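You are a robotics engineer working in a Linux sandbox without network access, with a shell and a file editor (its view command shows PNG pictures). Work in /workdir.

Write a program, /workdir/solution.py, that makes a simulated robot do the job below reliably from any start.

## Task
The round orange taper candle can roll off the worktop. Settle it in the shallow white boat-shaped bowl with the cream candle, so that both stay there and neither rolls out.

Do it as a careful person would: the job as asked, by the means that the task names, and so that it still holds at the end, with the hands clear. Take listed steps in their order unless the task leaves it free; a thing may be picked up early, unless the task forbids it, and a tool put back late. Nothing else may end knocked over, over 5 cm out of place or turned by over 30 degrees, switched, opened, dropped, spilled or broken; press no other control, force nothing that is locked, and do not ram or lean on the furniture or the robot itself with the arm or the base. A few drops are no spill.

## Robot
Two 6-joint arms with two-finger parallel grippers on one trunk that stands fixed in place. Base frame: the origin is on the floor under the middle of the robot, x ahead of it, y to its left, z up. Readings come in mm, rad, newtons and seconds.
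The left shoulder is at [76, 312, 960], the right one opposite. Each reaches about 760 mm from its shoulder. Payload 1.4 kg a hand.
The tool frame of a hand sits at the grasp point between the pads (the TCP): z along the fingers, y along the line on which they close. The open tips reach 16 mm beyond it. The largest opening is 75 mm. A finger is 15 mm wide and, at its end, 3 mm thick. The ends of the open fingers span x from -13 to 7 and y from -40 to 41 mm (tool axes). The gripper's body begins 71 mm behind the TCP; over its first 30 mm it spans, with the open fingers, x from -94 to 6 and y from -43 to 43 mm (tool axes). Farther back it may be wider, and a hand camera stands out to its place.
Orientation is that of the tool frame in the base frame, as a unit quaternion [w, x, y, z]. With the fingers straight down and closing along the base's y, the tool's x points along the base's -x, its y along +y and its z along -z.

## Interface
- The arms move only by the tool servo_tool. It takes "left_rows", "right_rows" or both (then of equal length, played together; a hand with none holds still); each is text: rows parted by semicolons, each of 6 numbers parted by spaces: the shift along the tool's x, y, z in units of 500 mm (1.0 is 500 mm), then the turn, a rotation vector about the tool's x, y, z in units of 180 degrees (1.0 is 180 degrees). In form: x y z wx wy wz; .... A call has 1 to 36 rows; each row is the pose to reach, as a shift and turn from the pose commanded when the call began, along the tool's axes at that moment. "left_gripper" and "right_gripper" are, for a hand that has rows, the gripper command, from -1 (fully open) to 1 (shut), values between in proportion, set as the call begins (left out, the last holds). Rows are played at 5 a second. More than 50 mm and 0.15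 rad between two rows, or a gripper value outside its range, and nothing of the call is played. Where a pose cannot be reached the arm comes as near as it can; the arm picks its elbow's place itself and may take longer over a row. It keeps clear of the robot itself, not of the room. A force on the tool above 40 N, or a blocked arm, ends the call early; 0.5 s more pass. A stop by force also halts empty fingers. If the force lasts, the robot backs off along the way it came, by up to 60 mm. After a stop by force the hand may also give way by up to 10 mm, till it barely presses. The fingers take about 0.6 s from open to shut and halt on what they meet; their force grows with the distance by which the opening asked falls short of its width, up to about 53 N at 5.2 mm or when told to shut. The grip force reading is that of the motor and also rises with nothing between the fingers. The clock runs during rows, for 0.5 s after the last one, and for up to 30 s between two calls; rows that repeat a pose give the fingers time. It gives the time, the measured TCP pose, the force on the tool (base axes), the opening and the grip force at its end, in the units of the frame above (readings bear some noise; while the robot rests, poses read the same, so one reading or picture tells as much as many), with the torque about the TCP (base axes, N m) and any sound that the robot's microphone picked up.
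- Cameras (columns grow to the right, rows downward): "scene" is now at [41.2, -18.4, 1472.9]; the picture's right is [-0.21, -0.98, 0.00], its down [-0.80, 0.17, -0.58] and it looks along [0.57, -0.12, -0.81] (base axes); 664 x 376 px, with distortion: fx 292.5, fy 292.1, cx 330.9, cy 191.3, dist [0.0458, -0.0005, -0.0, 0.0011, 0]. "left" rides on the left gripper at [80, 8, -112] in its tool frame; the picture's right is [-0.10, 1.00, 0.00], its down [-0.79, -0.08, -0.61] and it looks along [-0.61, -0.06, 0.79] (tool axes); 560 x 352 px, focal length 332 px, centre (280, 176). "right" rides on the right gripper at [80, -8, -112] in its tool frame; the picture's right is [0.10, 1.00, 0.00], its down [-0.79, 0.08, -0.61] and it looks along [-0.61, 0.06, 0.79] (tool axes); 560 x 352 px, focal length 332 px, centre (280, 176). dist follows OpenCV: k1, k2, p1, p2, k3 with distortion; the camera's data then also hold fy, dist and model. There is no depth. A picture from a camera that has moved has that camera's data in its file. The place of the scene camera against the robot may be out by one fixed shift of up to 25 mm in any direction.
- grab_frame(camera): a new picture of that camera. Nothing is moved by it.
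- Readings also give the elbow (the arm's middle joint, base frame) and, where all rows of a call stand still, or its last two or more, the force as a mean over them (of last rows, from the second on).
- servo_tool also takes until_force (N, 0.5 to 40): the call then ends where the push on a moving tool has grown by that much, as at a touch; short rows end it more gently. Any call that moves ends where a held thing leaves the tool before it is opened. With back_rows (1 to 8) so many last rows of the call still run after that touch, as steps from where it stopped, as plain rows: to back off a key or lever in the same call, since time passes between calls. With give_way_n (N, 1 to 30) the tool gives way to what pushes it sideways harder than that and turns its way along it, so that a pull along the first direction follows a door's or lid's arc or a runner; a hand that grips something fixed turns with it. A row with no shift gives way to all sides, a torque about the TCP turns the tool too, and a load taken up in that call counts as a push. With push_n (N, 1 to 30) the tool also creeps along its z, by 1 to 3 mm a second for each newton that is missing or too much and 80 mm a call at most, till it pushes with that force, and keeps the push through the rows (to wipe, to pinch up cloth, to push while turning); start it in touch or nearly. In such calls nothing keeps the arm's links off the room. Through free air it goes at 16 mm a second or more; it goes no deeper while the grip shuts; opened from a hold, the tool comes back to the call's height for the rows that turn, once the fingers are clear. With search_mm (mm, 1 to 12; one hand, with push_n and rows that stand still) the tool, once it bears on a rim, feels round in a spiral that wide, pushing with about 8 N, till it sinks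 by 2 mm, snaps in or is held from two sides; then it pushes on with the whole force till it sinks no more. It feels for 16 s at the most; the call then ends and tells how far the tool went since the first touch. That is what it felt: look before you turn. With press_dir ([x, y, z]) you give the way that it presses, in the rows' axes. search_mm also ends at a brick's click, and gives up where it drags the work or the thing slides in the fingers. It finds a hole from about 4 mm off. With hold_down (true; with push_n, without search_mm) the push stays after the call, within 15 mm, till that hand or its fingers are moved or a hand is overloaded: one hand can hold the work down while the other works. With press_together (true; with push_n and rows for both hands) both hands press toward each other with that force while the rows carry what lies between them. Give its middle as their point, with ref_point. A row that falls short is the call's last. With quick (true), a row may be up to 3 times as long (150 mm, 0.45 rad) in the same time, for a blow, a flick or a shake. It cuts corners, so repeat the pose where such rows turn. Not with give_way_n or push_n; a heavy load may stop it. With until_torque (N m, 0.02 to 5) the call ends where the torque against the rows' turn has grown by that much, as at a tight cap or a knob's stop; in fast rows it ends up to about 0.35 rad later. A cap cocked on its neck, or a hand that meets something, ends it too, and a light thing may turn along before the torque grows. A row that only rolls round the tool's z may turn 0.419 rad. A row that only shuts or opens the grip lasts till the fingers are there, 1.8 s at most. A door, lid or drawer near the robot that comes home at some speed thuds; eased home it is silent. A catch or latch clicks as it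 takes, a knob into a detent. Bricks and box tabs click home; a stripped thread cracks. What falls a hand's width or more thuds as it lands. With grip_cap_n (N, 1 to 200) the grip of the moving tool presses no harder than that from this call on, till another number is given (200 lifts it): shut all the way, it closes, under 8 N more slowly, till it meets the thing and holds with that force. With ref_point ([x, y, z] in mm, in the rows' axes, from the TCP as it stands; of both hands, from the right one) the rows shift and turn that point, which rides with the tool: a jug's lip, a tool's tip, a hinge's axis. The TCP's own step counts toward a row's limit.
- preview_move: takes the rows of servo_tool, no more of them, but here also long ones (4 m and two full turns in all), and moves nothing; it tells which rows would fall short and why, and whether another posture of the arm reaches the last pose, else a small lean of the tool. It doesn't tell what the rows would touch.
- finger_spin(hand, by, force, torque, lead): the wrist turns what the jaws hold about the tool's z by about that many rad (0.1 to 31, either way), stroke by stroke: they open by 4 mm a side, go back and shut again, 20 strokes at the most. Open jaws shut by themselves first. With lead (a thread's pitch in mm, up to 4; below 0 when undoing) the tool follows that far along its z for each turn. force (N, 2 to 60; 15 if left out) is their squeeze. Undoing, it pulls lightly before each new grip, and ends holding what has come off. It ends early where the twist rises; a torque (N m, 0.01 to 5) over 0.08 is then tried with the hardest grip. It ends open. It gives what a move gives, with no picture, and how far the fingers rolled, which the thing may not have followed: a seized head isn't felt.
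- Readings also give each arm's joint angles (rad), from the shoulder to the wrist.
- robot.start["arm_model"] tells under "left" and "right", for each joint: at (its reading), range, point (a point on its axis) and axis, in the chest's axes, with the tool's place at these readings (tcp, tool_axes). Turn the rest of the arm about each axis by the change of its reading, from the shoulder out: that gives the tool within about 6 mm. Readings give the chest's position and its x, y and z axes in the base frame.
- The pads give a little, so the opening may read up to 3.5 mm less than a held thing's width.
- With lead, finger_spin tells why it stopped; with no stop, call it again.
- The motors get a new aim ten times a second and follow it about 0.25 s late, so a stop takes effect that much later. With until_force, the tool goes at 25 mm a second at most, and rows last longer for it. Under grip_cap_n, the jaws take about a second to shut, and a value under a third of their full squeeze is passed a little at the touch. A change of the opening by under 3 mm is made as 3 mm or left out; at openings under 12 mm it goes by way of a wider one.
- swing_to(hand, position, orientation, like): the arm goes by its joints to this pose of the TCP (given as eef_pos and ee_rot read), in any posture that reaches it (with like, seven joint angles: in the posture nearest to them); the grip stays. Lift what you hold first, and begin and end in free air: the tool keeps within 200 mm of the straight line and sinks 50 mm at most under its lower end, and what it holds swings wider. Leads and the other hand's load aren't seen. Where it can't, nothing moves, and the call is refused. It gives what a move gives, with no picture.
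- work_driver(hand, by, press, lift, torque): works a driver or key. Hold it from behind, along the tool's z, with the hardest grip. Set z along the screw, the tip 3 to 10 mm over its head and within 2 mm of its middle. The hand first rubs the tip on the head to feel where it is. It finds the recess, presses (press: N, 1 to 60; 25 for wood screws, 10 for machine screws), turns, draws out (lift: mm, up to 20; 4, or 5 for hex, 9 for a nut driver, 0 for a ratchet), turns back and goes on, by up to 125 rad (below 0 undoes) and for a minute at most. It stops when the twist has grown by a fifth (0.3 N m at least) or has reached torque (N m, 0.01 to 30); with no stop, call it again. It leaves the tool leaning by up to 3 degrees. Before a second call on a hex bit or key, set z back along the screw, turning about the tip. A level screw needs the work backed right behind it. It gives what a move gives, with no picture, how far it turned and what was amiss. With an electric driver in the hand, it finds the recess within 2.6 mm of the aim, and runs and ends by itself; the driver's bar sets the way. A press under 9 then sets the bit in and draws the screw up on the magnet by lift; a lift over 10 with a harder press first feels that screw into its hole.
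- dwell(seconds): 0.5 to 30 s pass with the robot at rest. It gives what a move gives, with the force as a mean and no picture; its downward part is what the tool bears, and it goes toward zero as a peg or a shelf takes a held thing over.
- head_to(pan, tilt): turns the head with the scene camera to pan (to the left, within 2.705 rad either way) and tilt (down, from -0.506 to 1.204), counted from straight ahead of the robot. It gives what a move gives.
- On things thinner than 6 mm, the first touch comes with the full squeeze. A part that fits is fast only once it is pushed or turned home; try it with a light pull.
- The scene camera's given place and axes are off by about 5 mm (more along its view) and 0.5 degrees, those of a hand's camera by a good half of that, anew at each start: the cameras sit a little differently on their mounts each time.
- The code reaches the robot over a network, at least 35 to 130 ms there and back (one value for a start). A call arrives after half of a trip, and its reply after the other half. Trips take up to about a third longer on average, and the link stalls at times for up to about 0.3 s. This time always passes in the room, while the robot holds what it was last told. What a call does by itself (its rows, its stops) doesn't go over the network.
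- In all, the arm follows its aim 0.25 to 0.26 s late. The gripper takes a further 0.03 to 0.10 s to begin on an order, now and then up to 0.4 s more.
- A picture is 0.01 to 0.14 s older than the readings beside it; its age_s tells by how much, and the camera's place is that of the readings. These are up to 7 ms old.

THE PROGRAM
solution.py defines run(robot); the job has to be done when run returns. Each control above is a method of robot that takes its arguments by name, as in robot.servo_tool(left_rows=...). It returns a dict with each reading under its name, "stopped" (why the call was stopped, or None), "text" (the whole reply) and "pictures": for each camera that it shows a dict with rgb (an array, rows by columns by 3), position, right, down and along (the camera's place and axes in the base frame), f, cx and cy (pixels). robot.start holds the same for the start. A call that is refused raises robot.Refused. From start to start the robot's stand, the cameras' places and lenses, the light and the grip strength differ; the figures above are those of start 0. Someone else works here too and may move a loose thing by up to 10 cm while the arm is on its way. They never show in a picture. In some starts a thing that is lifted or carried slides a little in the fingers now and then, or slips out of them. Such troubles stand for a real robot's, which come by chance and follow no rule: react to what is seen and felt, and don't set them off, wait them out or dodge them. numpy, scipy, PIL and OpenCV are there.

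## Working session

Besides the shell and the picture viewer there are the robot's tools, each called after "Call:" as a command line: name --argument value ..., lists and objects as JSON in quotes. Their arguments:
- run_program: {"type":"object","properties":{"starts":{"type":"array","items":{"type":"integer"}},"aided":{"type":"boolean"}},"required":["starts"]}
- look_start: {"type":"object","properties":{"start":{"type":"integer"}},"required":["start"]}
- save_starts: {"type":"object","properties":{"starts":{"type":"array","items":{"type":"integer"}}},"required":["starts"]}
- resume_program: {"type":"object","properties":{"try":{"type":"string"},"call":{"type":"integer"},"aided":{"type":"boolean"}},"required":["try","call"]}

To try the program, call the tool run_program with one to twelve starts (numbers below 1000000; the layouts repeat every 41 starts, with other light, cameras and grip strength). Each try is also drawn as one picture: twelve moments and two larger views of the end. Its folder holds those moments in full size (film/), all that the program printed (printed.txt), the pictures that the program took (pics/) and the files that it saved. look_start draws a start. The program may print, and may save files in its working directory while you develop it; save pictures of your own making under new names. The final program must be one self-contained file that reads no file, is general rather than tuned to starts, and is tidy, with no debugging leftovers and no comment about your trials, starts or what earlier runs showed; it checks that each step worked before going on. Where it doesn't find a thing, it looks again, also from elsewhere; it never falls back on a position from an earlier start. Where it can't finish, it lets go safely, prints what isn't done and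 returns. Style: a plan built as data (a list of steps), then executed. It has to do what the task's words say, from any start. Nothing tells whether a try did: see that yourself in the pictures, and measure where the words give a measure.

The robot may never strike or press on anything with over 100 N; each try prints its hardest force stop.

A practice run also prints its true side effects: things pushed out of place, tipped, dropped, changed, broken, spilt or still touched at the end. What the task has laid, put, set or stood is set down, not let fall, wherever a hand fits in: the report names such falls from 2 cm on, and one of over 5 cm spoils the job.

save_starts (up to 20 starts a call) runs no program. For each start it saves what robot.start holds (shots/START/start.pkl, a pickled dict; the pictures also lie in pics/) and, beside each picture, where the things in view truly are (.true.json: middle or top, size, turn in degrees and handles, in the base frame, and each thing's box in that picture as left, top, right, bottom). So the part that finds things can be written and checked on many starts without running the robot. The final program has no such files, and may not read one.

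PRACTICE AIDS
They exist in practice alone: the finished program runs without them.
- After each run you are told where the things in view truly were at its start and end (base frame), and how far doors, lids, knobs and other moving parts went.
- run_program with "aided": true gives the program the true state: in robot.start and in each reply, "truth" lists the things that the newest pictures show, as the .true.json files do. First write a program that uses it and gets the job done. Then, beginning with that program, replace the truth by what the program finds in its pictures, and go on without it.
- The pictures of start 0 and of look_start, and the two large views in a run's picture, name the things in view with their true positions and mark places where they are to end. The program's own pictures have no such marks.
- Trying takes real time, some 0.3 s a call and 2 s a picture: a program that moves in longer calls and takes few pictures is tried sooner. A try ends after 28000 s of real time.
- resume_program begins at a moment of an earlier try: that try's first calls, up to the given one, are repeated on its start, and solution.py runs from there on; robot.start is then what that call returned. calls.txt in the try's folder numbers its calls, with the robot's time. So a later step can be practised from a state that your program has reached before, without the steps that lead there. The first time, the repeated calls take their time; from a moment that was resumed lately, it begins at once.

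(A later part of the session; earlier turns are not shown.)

View /workdir/pics/z.png

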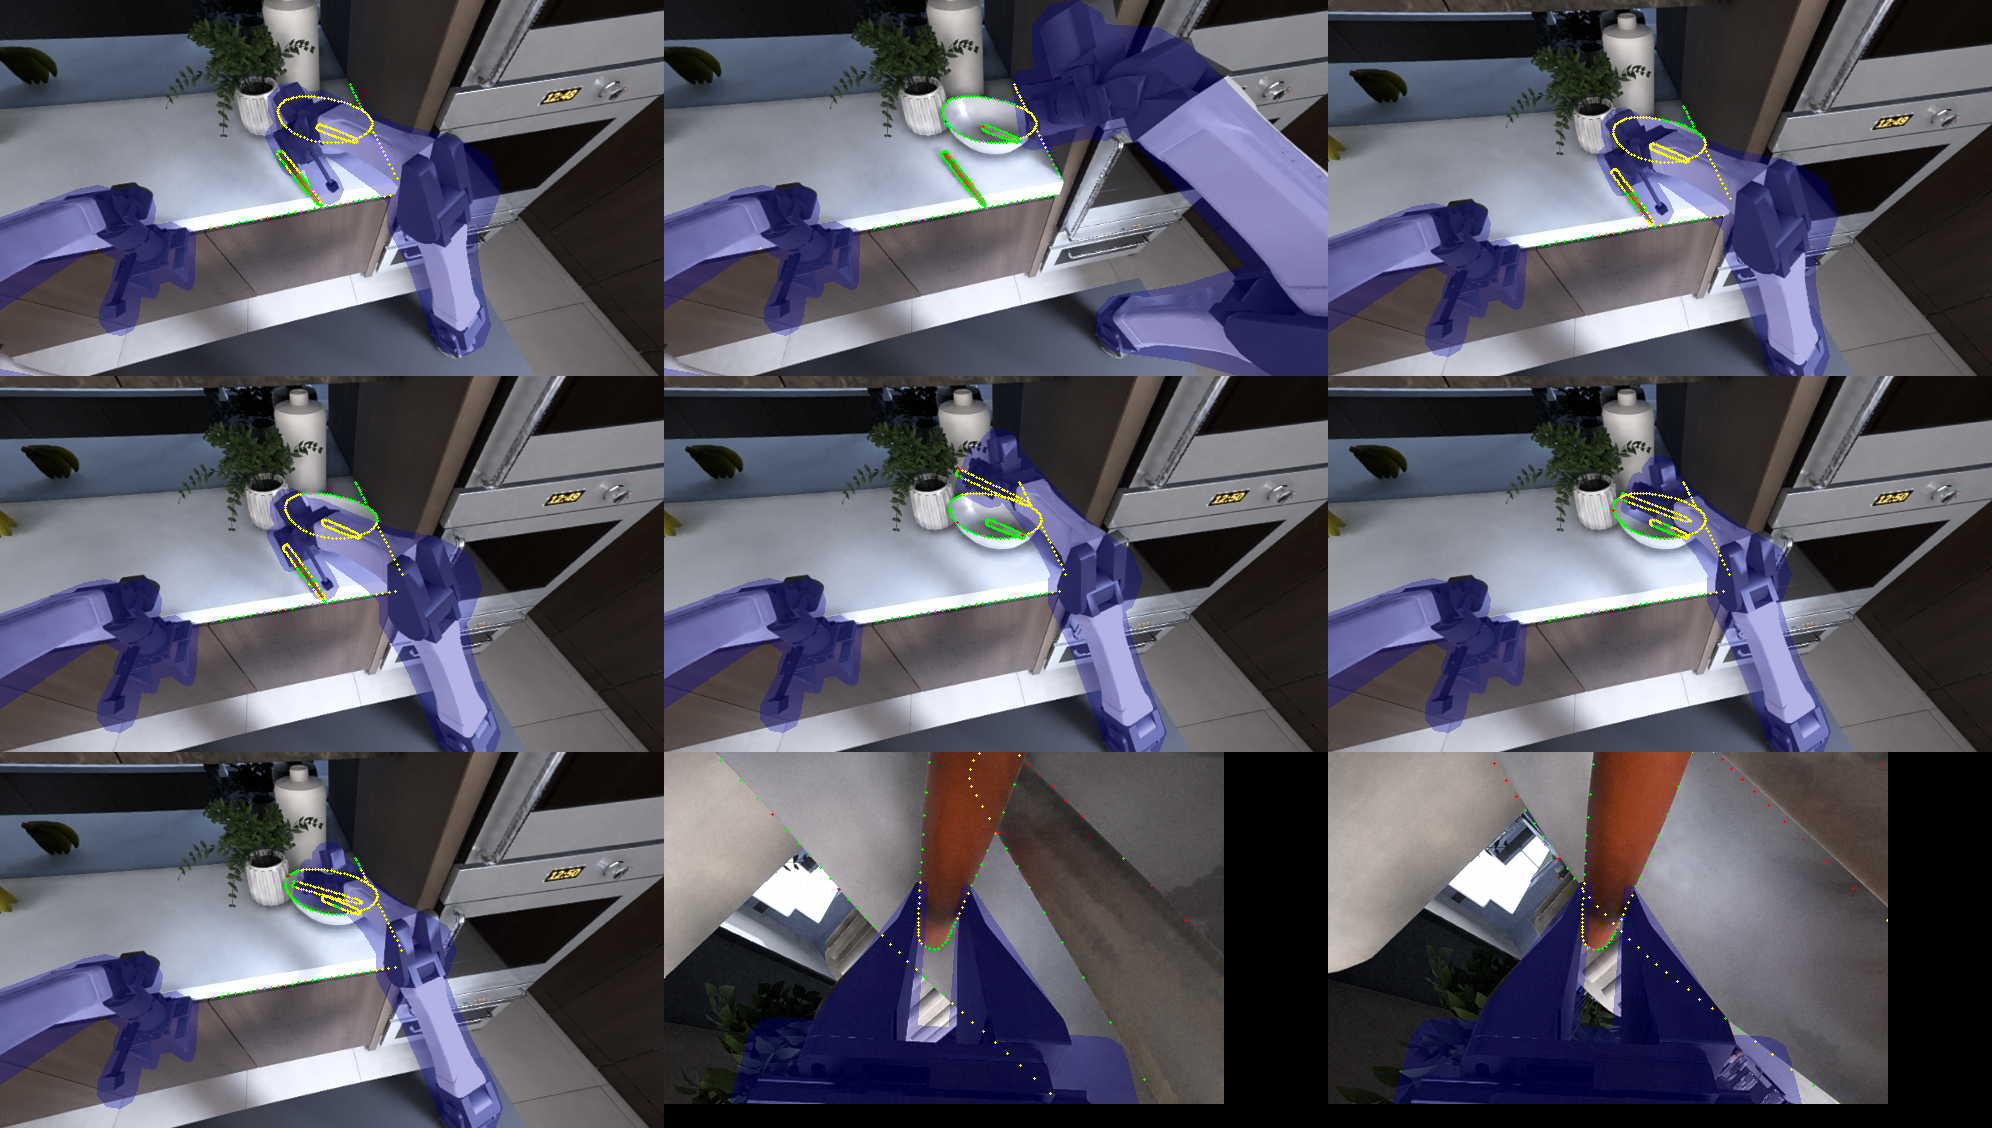

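```bash
cd /workdir && cut -c1-290 runs/008_start0/printed.txt | sed -e 's/array//g; s/np.float64//g; s/TRUE \(\[[^]]*\][^ ]*\) .*/TRUE \1/' | head -130
```

```text
survey
   #0 scene t=0 bo:80/0.97 ca:64/0.98 cr:64/1.00 wo:40/0.95 h [932.7] bowl [ 582.3 -106.7   52.4] cand [ 417.9  145.4  941.3 -179.    -1.4] inbowl [ 99.2 284.1   8.6 128.7  -1.4]   TRUE [425, 149, 929]-90/92
calibrate right
    plan_route [-6.  6. 19. 32. 42. 49. 51. 53. 38. 61. 76. 75. 74. 73. 72. 71.] (1.3s)
    send (27, 'err', ([ 0.8,  2.6, -1.2]), 'F', [2.3, -1.2, -2.8], 'gap', 74.9) (0.0s)
   #1 scene t=14 bo:61/0.97 ca:64/1.00 cr:51/1.00 wo:38/0.97 h [932.8] bowl [ 582.1 -106.4   52.5] cand [ 418.2  145.6  941.4 -179.    -1.4] inbowl [ 99.9 283.5   8.6 128.6  -1.4]   TRUE [425, 149, 929]-90/92
   #2 right t=14 bo:64/0.95 ca:48/1.00 cr:64/0.98 wo:20/1.00 h [933.4] bowl [ 582.  -105.1   52. ] cand [ 420.3  147.3  942.1 -178.8   -1.4] inbowl [ 99.4 282.8   8.7 129.2  -1.4]   TRUE [425, 149, 929]-90/92
    plan_bowl (('right', True), ([-30.6,   0. ,  36.1,   0. , -39.9]), ([-25.1, -24.4,  54.1, 165.7,   6.9,  10.5]), (13.5), 'J', ([ 0. , -0.2, -0.2, -7.5, -1.2,  4. ])) (11.9s)
    plan_bowl (('right', False), ([ 27.4,   0. ,  -5.5,   0. , -29.7]), ([  16.3,  -24.6,   48.3, -169.6,   -7. ,   35.1]), (-0.3), 'J', ([ 0. , -0.2, -0.2, -7.5, -1.2,  4. ])) (7.9s)
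    plan_spot (([  75. ,  287.9, -158.4]), (1.5)) (0.8s)
    plan_shift ('right', ([-57.2,   0. ,  57.5,   0. , -39.5]), (2.7)) (1.3s)
    plan_shift ('left', ([ 14.4,   0. ,   1.6,   0. , -30.8]), (0.0)) (1.2s)
reach right [-57.2   0.   57.5   0.  -39.5]
    set_fingers (('right', 42.0), 42.0, 0.1) (0.0s)
    goal_lying (([ 61.9,  51.2,  43.4,  68.9, 125.1,  49.9]), (0.0)) (0.0s)
    plan_route [79. 79. 79. 79. 79. 79. 79. 79. 79. 79. 79. 79. 79. 79. 59. 41.] (0.0s)
    send (21, 'err', ([ 0.1, -5.3,  4.1]), 'F', [-1.7, -5.6, -1.9], 'gap', 42.0) (0.0s)
   #3 scene t=46 bo:80/0.97 ca:19/1.00 cr:64/0.97 wo:30/0.67 h [933.7] bowl [ 582.  -105.1   52. ] cand [ 418.8  147.1  942.3 -178.9   -1.4] inbowl [ 98.1 284.    8.6 129.2  -1.4]   TRUE [425, 149, 929]-90/92
   #4 right t=46 bo:24/0.92 ca:64/1.00 cr!:0/0.00 wo!:2/1.00 h [929.2] bowl [ 583.6 -105.4   52.4] cand [ 419.4  147.9  937.9 -178.5   -1.4] inbowl [100.5 284.6   8.7 129.1  -1.4]   TRUE [425, 149, 929]-90/92
    goal_lying (([ 62.9,  51. ,  44.6,  67.5, 125.9,  50.2]), (0.0)) (0.0s)
    send (10, 'err', ([-1. ,  3.5, -0.7]), 'F', [-0.4, 0.2, 0.4], 'gap', 42.0) (0.0s)
    send (3, 'err', ([-1.1,  0.3, -1.7]), 'F', [-2.2, -5.1, -0.8], 'gap', 42.0) (0.0s)
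    send (3, 'err', ([ 0.3, -1.1, -0.7]), 'F', [-1.5, -2.4, -1.5], 'gap', 42.0) (0.0s)
   #5 scene t=53 bo:80/0.94 ca:25/1.00 cr:64/0.95 wo:29/0.72 h [929.4] bowl [ 583.6 -105.3   52.4] cand [ 419.3  147.3  938.  -178.7   -1.4] inbowl [100.  284.2   8.7 128.9  -1.4]   TRUE [425, 149, 929]-90/92
   #6 right t=53 bo!:19/0.37 ca:64/1.00 cr!:0/0.00 wo!:8/0.00 h [929.4] bowl [ 583.5 -105.4   52.4] cand [ 420.1  147.   938.1 -178.8   -1.4] inbowl [100.3 283.5   8.7 128.8  -1.4]   TRUE [425, 149, 929]-90/92
    goal_lying (([ 62.8,  51.3,  44. ,  67.9, 125.9,  50.4]), (0.0)) (0.0s)
    send (7, 'err', ([1.8, 0.6, 0.8]), 'F', [-0.5, 0.5, 1.3], 'gap', 42.0) (0.0s)
    send (3, 'err', ([-0.1, -0.2,  0.1]), 'F', [-2.1, -4.3, -0.4], 'gap', 42.0) (0.0s)
   #7 scene t=57 bo:80/0.95 ca:26/0.96 cr:64/1.00 wo:29/0.76 h [929.5] bowl [ 583.6 -105.7   52.3] cand [ 419.5  147.1  938.1 -178.9   -1.4] inbowl [ 99.7 284.4   8.7 128.8  -1.4]   TRUE [425, 149, 929]-90/92
   #8 right t=57 bo!:17/0.35 ca:64/1.00 cr!:0/0.00 wo!:10/0.10 h [929.3] bowl [ 583.7 -105.8   52.3] cand [ 419.2  147.2  937.9 -178.8   -1.4] inbowl [ 99.7 284.8   8.6 128.8  -1.4]   TRUE [425, 149, 929]-90/92
grip right
    set_fingers (('right', 0), 12.6, 53.1) (0.0s)
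lift right
    send (8, 'err', ([-0.3, -0.3, -6.5]), 'F', [1.9, 1.4, 0.0], 'gap', 12.6) (0.0s)
   #9 scene t=62 bo:80/0.95 ca:25/1.00 cr:64/1.00 wo:31/0.74 h [929.] bowl [ 582.8 -104.6   52.4] cand [ 413.3  147.3  952.3 -179.3   -0.7] inbowl [ 96.1 288.   23.3 128.4  -0.7] hold [-55.2  -0.9  57.    0.4 -39.3]  TRUE [421, 147, 944]-90/90
   #10 right t=62 bo:39/0.69 ca:27/1.00 cr!:0/0.00 wo!:6/0.33 h [928.7] bowl [ 583.  -105.1   52.4] cand [ 414.1  147.   952.5 -178.7    0.1] inbowl [ 96.8 287.5  23.8 128.8   0.1] hold [-56.2  -0.4  56.2  -0.2 -39.7]  TRUE [421, 147, 944]-90/90
lower_onto_worktop right [ 75.  287.9  -2.8]
    goal_lying (([ 47. ,  10.3, 109.1,  28.6, 108.5,  14.7]), (2.3)) (0.0s)
    plan_route [14. 21. 28. 35. 42. 49. 53. 56. 58. 58. 48. 46. 36. 25. 14.  3.] (1.6s)
    send (16, 'err', ([-4.1, -0.4, -0.2]), 'F', [1.5, 3.2, -1.1], 'gap', 12.6) (0.0s)
   #11 scene t=69 bo:77/0.94 ca:24/0.71 cr:59/1.00 wo:29/0.93 h [928.9] bowl [ 582.5 -105.6   52.5] cand [ 426.6   20.2  958.4 -159.5   -3.5] inbowl [  4.7 200.3  29.5 148.   -3.5] hold [-58.1  -0.4  58.5  -0.2 -39.5]  TRUE [429, 22, 955]-72/93
   #12 right t=69 bo!:25/0.12 ca:27/1.00 cr!:0/0.00 wo!:8/1.00 h [929.] bowl [ 582.4 -105.4   52.5] cand [ 424.8   19.9  959.  -159.6   -3.5] inbowl [  3.4 201.3  29.9 147.9  -3.5] hold [-56.8  -0.1  57.   -0.1 -39.5]  TRUE [429, 22, 955]-72/93
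    goal_lying (([ 47.1,  10.7, 108.5,  29.6, 109.4,  14.6]), (1.5)) (0.0s)
    plan_route [18. 17. 17. 17. 17. 16. 15. 14. 13. 12. 11.  9.  8.  6.  4.  3.] (1.6s)
    send (7, 'err', ([ 1.1, -0.9,  0.2]), 'F', [-0.5, 0.4, 1.1], 'gap', 12.6) (0.0s)
    send (3, 'err', ([-0.5, -0.7,  0.6]), 'F', [-0.9, 0.4, -1.1], 'gap', 12.6) (0.0s)
   #13 scene t=76 bo:80/0.94 ca:26/0.69 cr:64/1.00 wo:31/0.90 h [929.2] bowl [ 582.2 -105.5   52.5] cand [ 424.5    5.   937.6 -158.1   -1.6] inbowl [ -8.2 192.4   8.4 149.4  -1.6] hold [-57.7  -0.1  57.8  -0.1 -39. ]  TRUE [428, 6, 934]-69/91
   #14 right t=76 bo!:20/0.05 ca:27/1.00 cr!:0/0.00 wo!:10/1.00 h [929.2] bowl [ 582.2 -105.5   52.5] cand [ 423.9    5.   937.9 -158.1   -1.1] inbowl [ -8.7 192.8   8.7 149.3  -1.1] hold [-57.2  -0.1  57.4  -0.  -39.6]  TRUE [428, 6, 934]-69/91
release right
    set_fingers (('right', 32.0), 31.8, 0.1) (0.0s)
withdraw right
    send (14, 'err', ([1.9, 3.2, 1.8]), 'F', [1.3, -1.5, -2.2], 'gap', 31.8) (0.0s)
stand_by right
    plan_route [43. 53. 66. 79. 79. 79. 79. 79. 79. 79. 79. 79. 79. 79. 79. 75.] (1.3s)
    send (18, 'err', ([-2.4,  1.7,  1.6]), 'F', [1.4, -0.4, -0.4], 'gap', 31.8) (0.0s)
survey
   #15 scene t=89 bo:68/0.94 ca:64/0.98 cr:58/1.00 wo:38/0.97 h [929.2] bowl [ 582.4 -105.3   52.5] cand [ 422.9    4.6  937.2 -158.7   -1.8] inbowl [ -9.9 193.4   8.  148.8  -1.8]   TRUE [428, 5, 930]-70/92
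   #16 right t=89 bo:63/0.97 ca:31/1.00 cr:64/0.95 wo:21/0.81 h [929.4] bowl [ 582.1 -105.4   52.5] cand [ 424.3    4.6  935.2 -158.6   -2.3] inbowl [ -8.8 192.1   5.8 148.9  -2.3]   TRUE [428, 5, 930]-70/92
    plan_bowl (('right', True), ([ 30.7,   0. , -13.3,   0. , -37.6]), ([  10.5,  -21.6,   50.1, -172.1,   -2.3,   31.8]), (0.1), 'J', ([-0.2, -0.3, -0.7, -6. , -1.6,  4.5])) (11.7s)
reach right [ 30.7   0.  -13.3   0.  -37.6]
    set_fingers (('right', 42.0), 41.6, 0.1) (0.0s)
    goal_lying (([ 39.9,  34.2,  75.2,  39.2, 103.2,   9.8]), (0.0)) (0.0s)
    plan_route [77. 79. 79. 79. 79. 79. 79. 79. 79. 79. 79. 72. 62. 56. 49. 36.] (1.3s)
    send (19, 'err', ([-0.1, -5.2, -6. ]), 'F', [-3.8, -1.5, -0.4], 'gap', 41.6) (0.0s)
   #17 scene t=109 bo:50/0.84 ca:15/1.00 cr!:0/0.00 wo:29/0.97 h [929.5] bowl [588.6 -96.6  58.2] cand [ 424.9    4.8  935.3 -158.6   -2.3] inbowl [ -0.1 192.6   5.8 143.2  -2.3]   TRUE [428, 5, 930]-70/92
   #18 right t=109 bo:21/0.76 ca:44/1.00 cr!:0/0.00 wo!:0/0.00 h [928.9] bowl [588.2 -97.8  57.6] cand [ 424.4    4.6  935.6 -158.7   -2.1] inbowl [ -1.1 193.2   6.7 143.7  -2.1]   TRUE [428, 5, 930]-70/92
    goal_lying (([ 40.2,  34.1,  75.5,  39. , 104.1,   9.8]), (0.0)) (0.0s)
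    send (9, 'err', ([-0.6, -1. ,  0. ]), 'F', [-3.9, -3.4, -0.4], 'gap', 41.6) (0.0s)
    send (3, 'err', ([1.1, 0.7, 1.8]), 'F', [-3.2, -2.3, -0.5], 'gap', 41.6) (0.0s)
    send (3, 'err', ([0.3, 1.3, 0.9]), 'F', [-3.3, -3.3, -0.5], 'gap', 41.6) (0.0s)
   #19 scene t=118 bo:51/0.78 ca!:15/0.93 cr!:0/0.00 wo:31/0.94 h [929.] bowl [ 581.8 -106.7   51.7] cand [ 424.5    4.6  935.6 -158.7   -2.1] inbowl [-10.2 192.4   6.7 149.6  -2.1]   TRUE [428, 5, 930]-70/92
   #20 right t=118 bo!:11/0.18 ca:43/1.00 cr!:0/0.00 wo!:0/0.00 h [929.] bowl [ 581.8 -106.6   51.7] cand [ 424.2    4.8  935.9 -158.6   -2. ] inbowl [-10.2 192.8   7.  149.7  -2. ]   TRUE [428, 5, 930]-70/92
    goal_lying (([ 39.9,  33.8,  75.8,  38.7, 103.1,  10.1]), (0.0)) (0.0s)
    send (7, 'err', ([-1.5, -1. , -3.1]), 'F', [-3.8, -2.4, -1.2], 'gap', 41.6) (0.0s)
   #21 scene t=124 bo:53/0.81 ca!:16/1.00 cr!:0/0.00 wo:32/0.94 h [929.] bowl [ 581.6 -106.9   51.4] cand [ 424.2    4.8  936.  -158.6   -2. ] inbowl [-10.7 192.7   7.  149.9  -2. ]   TRUE [428, 5, 930]-70/92
   #22 right t=124 bo!:7/0.14 ca:45/1.00 cr!:0/0.00 wo!:0/0.00 h [929.] bowl [ 581.6 -106.9   51.4] cand [ 424.1    5.4  936.2 -158.6   -1.9] inbowl [-10.4 193.2   7.1 149.9  -1.9]   TRUE [428, 5, 930]-70/92
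grip right
    set_fingers (('right', 0), 18.2, 52.5) (0.0s)
lift right
    send (7, 'err', ([-0.7, -1.5, -6.3]), 'F', [1.2, -0.6, -3.0], 'gap', 18.2) (0.0s)
   #23 scene t=132 bo:49/0.78 ca!:17/1.00 cr!:0/0.00 wo:32/0.94 h [929.] bowl [ 581.7 -106.8   51.6] cand [ 418.5    2.2  954.7 -158.6   -1.2] inbowl [-16.1 195.6  25.7 149.8  -1.2] hold [ 30.3   0.  -11.3   0.  -37. ]  TRUE [424, 1, 947]-70/91
   #24 right t=132 bo!:11/0.45 ca:26/1.00 cr!:0/0.00 wo!:0/0.00 h [929.2] bowl [ 581.7 -107.    51.5] cand [ 418.3    2.7  954.7 -158.6   -0.7] inbowl [-15.8 196.2  25.5 149.8  -0.7] hold [ 30.4   0.5 -11.2   0.  -37.5]  TRUE [424, 1, 947]-70/91
lower_into_bowl right [  10.5  -21.6   50.1 -172.1   -2.3   31.8]
    goal_in_bowl (([ 23.1,  46.8,  52.1,  38.1,  88.9, -50.3]), ([  10.9,  -22. ,   49.7, -171.8,   -2.3,   31.8]), (-0.4)) (0.6s)
    plan_route [16. 28. 34. 30. 33. 42. 35. 29. 18. 31. 41. 37. 33. 30. 16.  2.] (1.6s)
    send (23, 'err', ([-1.7,  0.1,  1.4]), 'F', [-4.8, -0.8, -2.1], 'gap', 18.2) (0.0s)
   #25 scene t=143 bo:37/0.92 ca:17/1.00 cr:64/0.88 wo:28/1.00 h [929.2] bowl [ 581.7 -106.2   53.7] cand [ 574.3 -108.5 1084.3 -124.5   -9.2] inbowl [  -6.2    4.5  155.  -178.3   -9.2] hold [ 31.4   0.6 -11.4   0.2 -36.8]  TRUE [577, -108, 1081]-46/98
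   #26 right t=143 bo:22/0.95 ca:27/1.00 cr!:0/0.00 wo!:0/0.00 h [929.] bowl [ 582.3 -105.4   52.7] cand [ 575.1 -108.9 1082.6 -124.4   -9. ] inbowl [  -7.2    3.6  153.6 -177.    -9. ] hold [ 31.2   0.4 -11.6   0.2 -36.4]  TRUE [577, -109, 1081]-46/98
    goal_in_bowl (([ 23. ,  47.4,  50.8,  38.9,  88.3, -51.9]), ([  10. ,  -24. ,   48. , -171.3,   -2.3,   31.9]), (-0.5)) (0.6s)
    plan_route [39. 37. 35. 33. 31. 29. 29. 26. 23. 21. 18. 16. 13.  9.  6.  2.] (1.9s)
    send (8, 'err', ([ 0.5, -0.2,  4.9]), 'F', [-1.2, 0.1, 1.1], 'gap', 18.2) (0.0s)
   #27 scene t=151 bo:36/0.94 ca:20/1.00 cr:53/1.00 wo:28/1.00 h [929.] bowl [ 582.2 -105.4   52.4] cand [ 604.3 -113.8 1015.3 -121.6   -6. ] inbowl [   6.8  -22.6   86.3 -174.    -6. ] hold [ 31.9   0.4 -12.    0.2 -36.3]  TRUE [606, -114, 1013]-39/95
   #28 right t=151 bo:19/1.00 ca:25/1.00 cr!:11/0.00 wo!:0/0.00 h [929.] bowl [ 582.2 -105.4   52.4] cand [ 603.6 -114.3 1016.3 -121.7   -5.9] inbowl [   6.   -22.4   87.3 -174.2   -5.9] hold [ 32.3   0.4 -12.3   0.3 -36.5]  TRUE [606, -114, 1013]-39/95
    goal_in_bowl (([ 22.9,  47.4,  51.4,  37.8,  88.6, -51.6]), ([   9.6,  -25.7,   47.4, -171.7,   -2.7,   32.3]), (-0.6)) (0.6s)
    plan_route [20. 20. 19. 18. 17. 16. 16. 14. 13. 12. 11. 10.  8.  7.  6.  4.] (1.7s)
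    send (10, 'err', ([0.5, 0.6, 2.2]), 'F', [0.8, 0.9, 2.5], 'gap', 18.2) (0.0s)
    send (3, 'err', ([-0.1,  0.2,  6. ]), 'F', [-3.5, -0.2, 1.1], 'gap', 18.2) (0.0s)
    send (3, 'err', ([-0.2, -0.1,  6.5]), 'F', [-3.4, -0.4, 2.3], 'gap', 18.2) (0.0s)
    send (3, 'err', ([ 0.6, -0.1,  5.4]), 'F', [-8.6, -4.2, 1.7], 'gap', 18.2) (0.0s)
    send (3, 'err', ([ 0.2, -1.3,  4. ]), 'F', [-5.3, -1.6, 4.6], 'gap', 18.2) (0.0s)
   #29 scene t=162 bo:36/0.92 ca:26/1.00 cr:24/1.00 wo:28/1.00 h [929.] bowl [ 582.  -105.3   52.3] cand [ 610.9 -113.4  980.8 -119.2   -2.4] inbowl [  11.2  -27.8   51.8 -171.5   -2.4] hold [ 31.9   0.3 -12.3   0.2 -36.8]  TRUE [614, -115, 978]-32/93
   #30 right t=162 bo:17/0.76 ca:26/0.96 cr:19/0.95 wo!:0/0.00 h [928.9] bowl [ 582.8 -104.2   52.2] cand [ 610.1 -113.5  981.5 -118.4   -3.3] inbowl [   9.3  -27.3   52.6 -170.6   -3.3] hold [ 31.    0.3 -11.2   0.1 -36.1]  TRUE [614, -115, 978]-32/93
release right
    set_fingers (('right', 32.0), 32.2, 0.1) (0.0s)
withdraw right
    send (14, 'err', ([  4.8,  -0.7, -10.5]), 'F', [5.8, 1.8, 0.9], 'gap', 32.2) (0.0s)
stand_by right
    plan_route [14. 34. 57. 66. 66. 66. 64. 60. 54. 47. 42. 43. 53. 69. 79. 72.] (1.4s)
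    send (19, 'err', ([-4.2,  5.7,  7.3]), 'F', [1.0, 0.0, 1.7], 'gap', 32.2) (0.0s)
survey
   #31 scene t=175 bo:65/0.94 ca:64/1.00 cr:47/1.00 wo:38/1.00 h [928.9] bowl [ 582.7 -104.1   52.2] cand [ 612.2 -112.7  969.7 -119.7   -3.8] inbowl [  11.3  -28.6   40.8 -171.9   -3.8]   TRUE [609, -113, 972]-37/93
   #32 right t=175 bo:61/0.95 ca:64/1.00 cr:48/0.83 wo:20/0.95 h [929.] bowl [ 584.4 -104.1   52.1] cand [ 606.9 -112.   975.3 -119.5   -4.1] inbowl [   7.6  -22.6   46.3 -171.5   -4.1]   TRUE [609, -113, 972]-37/93
stays_at_rest
   #33 scene t=180 bo:63/0.94 ca:64/0.98 cr:46/0.98 wo:37/1.00 h [929.] bowl [ 584.4 -104.2   52. ] cand [ 607.  -112.6  975.2 -119.5   -4. ] inbowl [   7.3  -22.9   46.2 -171.6   -4. ]   TRUE [609, -113, 972]-37/93
   #34 right t=180 bo:61/0.97 ca:64/1.00 cr:48/0.88 wo:20/0.95 h [929.2] bowl [ 584.5 -104.2   51.9] cand [ 606.3 -112.3  975.9 -119.7   -4. ] inbowl [   7.1  -22.1   46.8 -171.6   -4. ]   TRUE [609, -113, 972]-37/93
Done: both candles lie at rest in the bowl.
```

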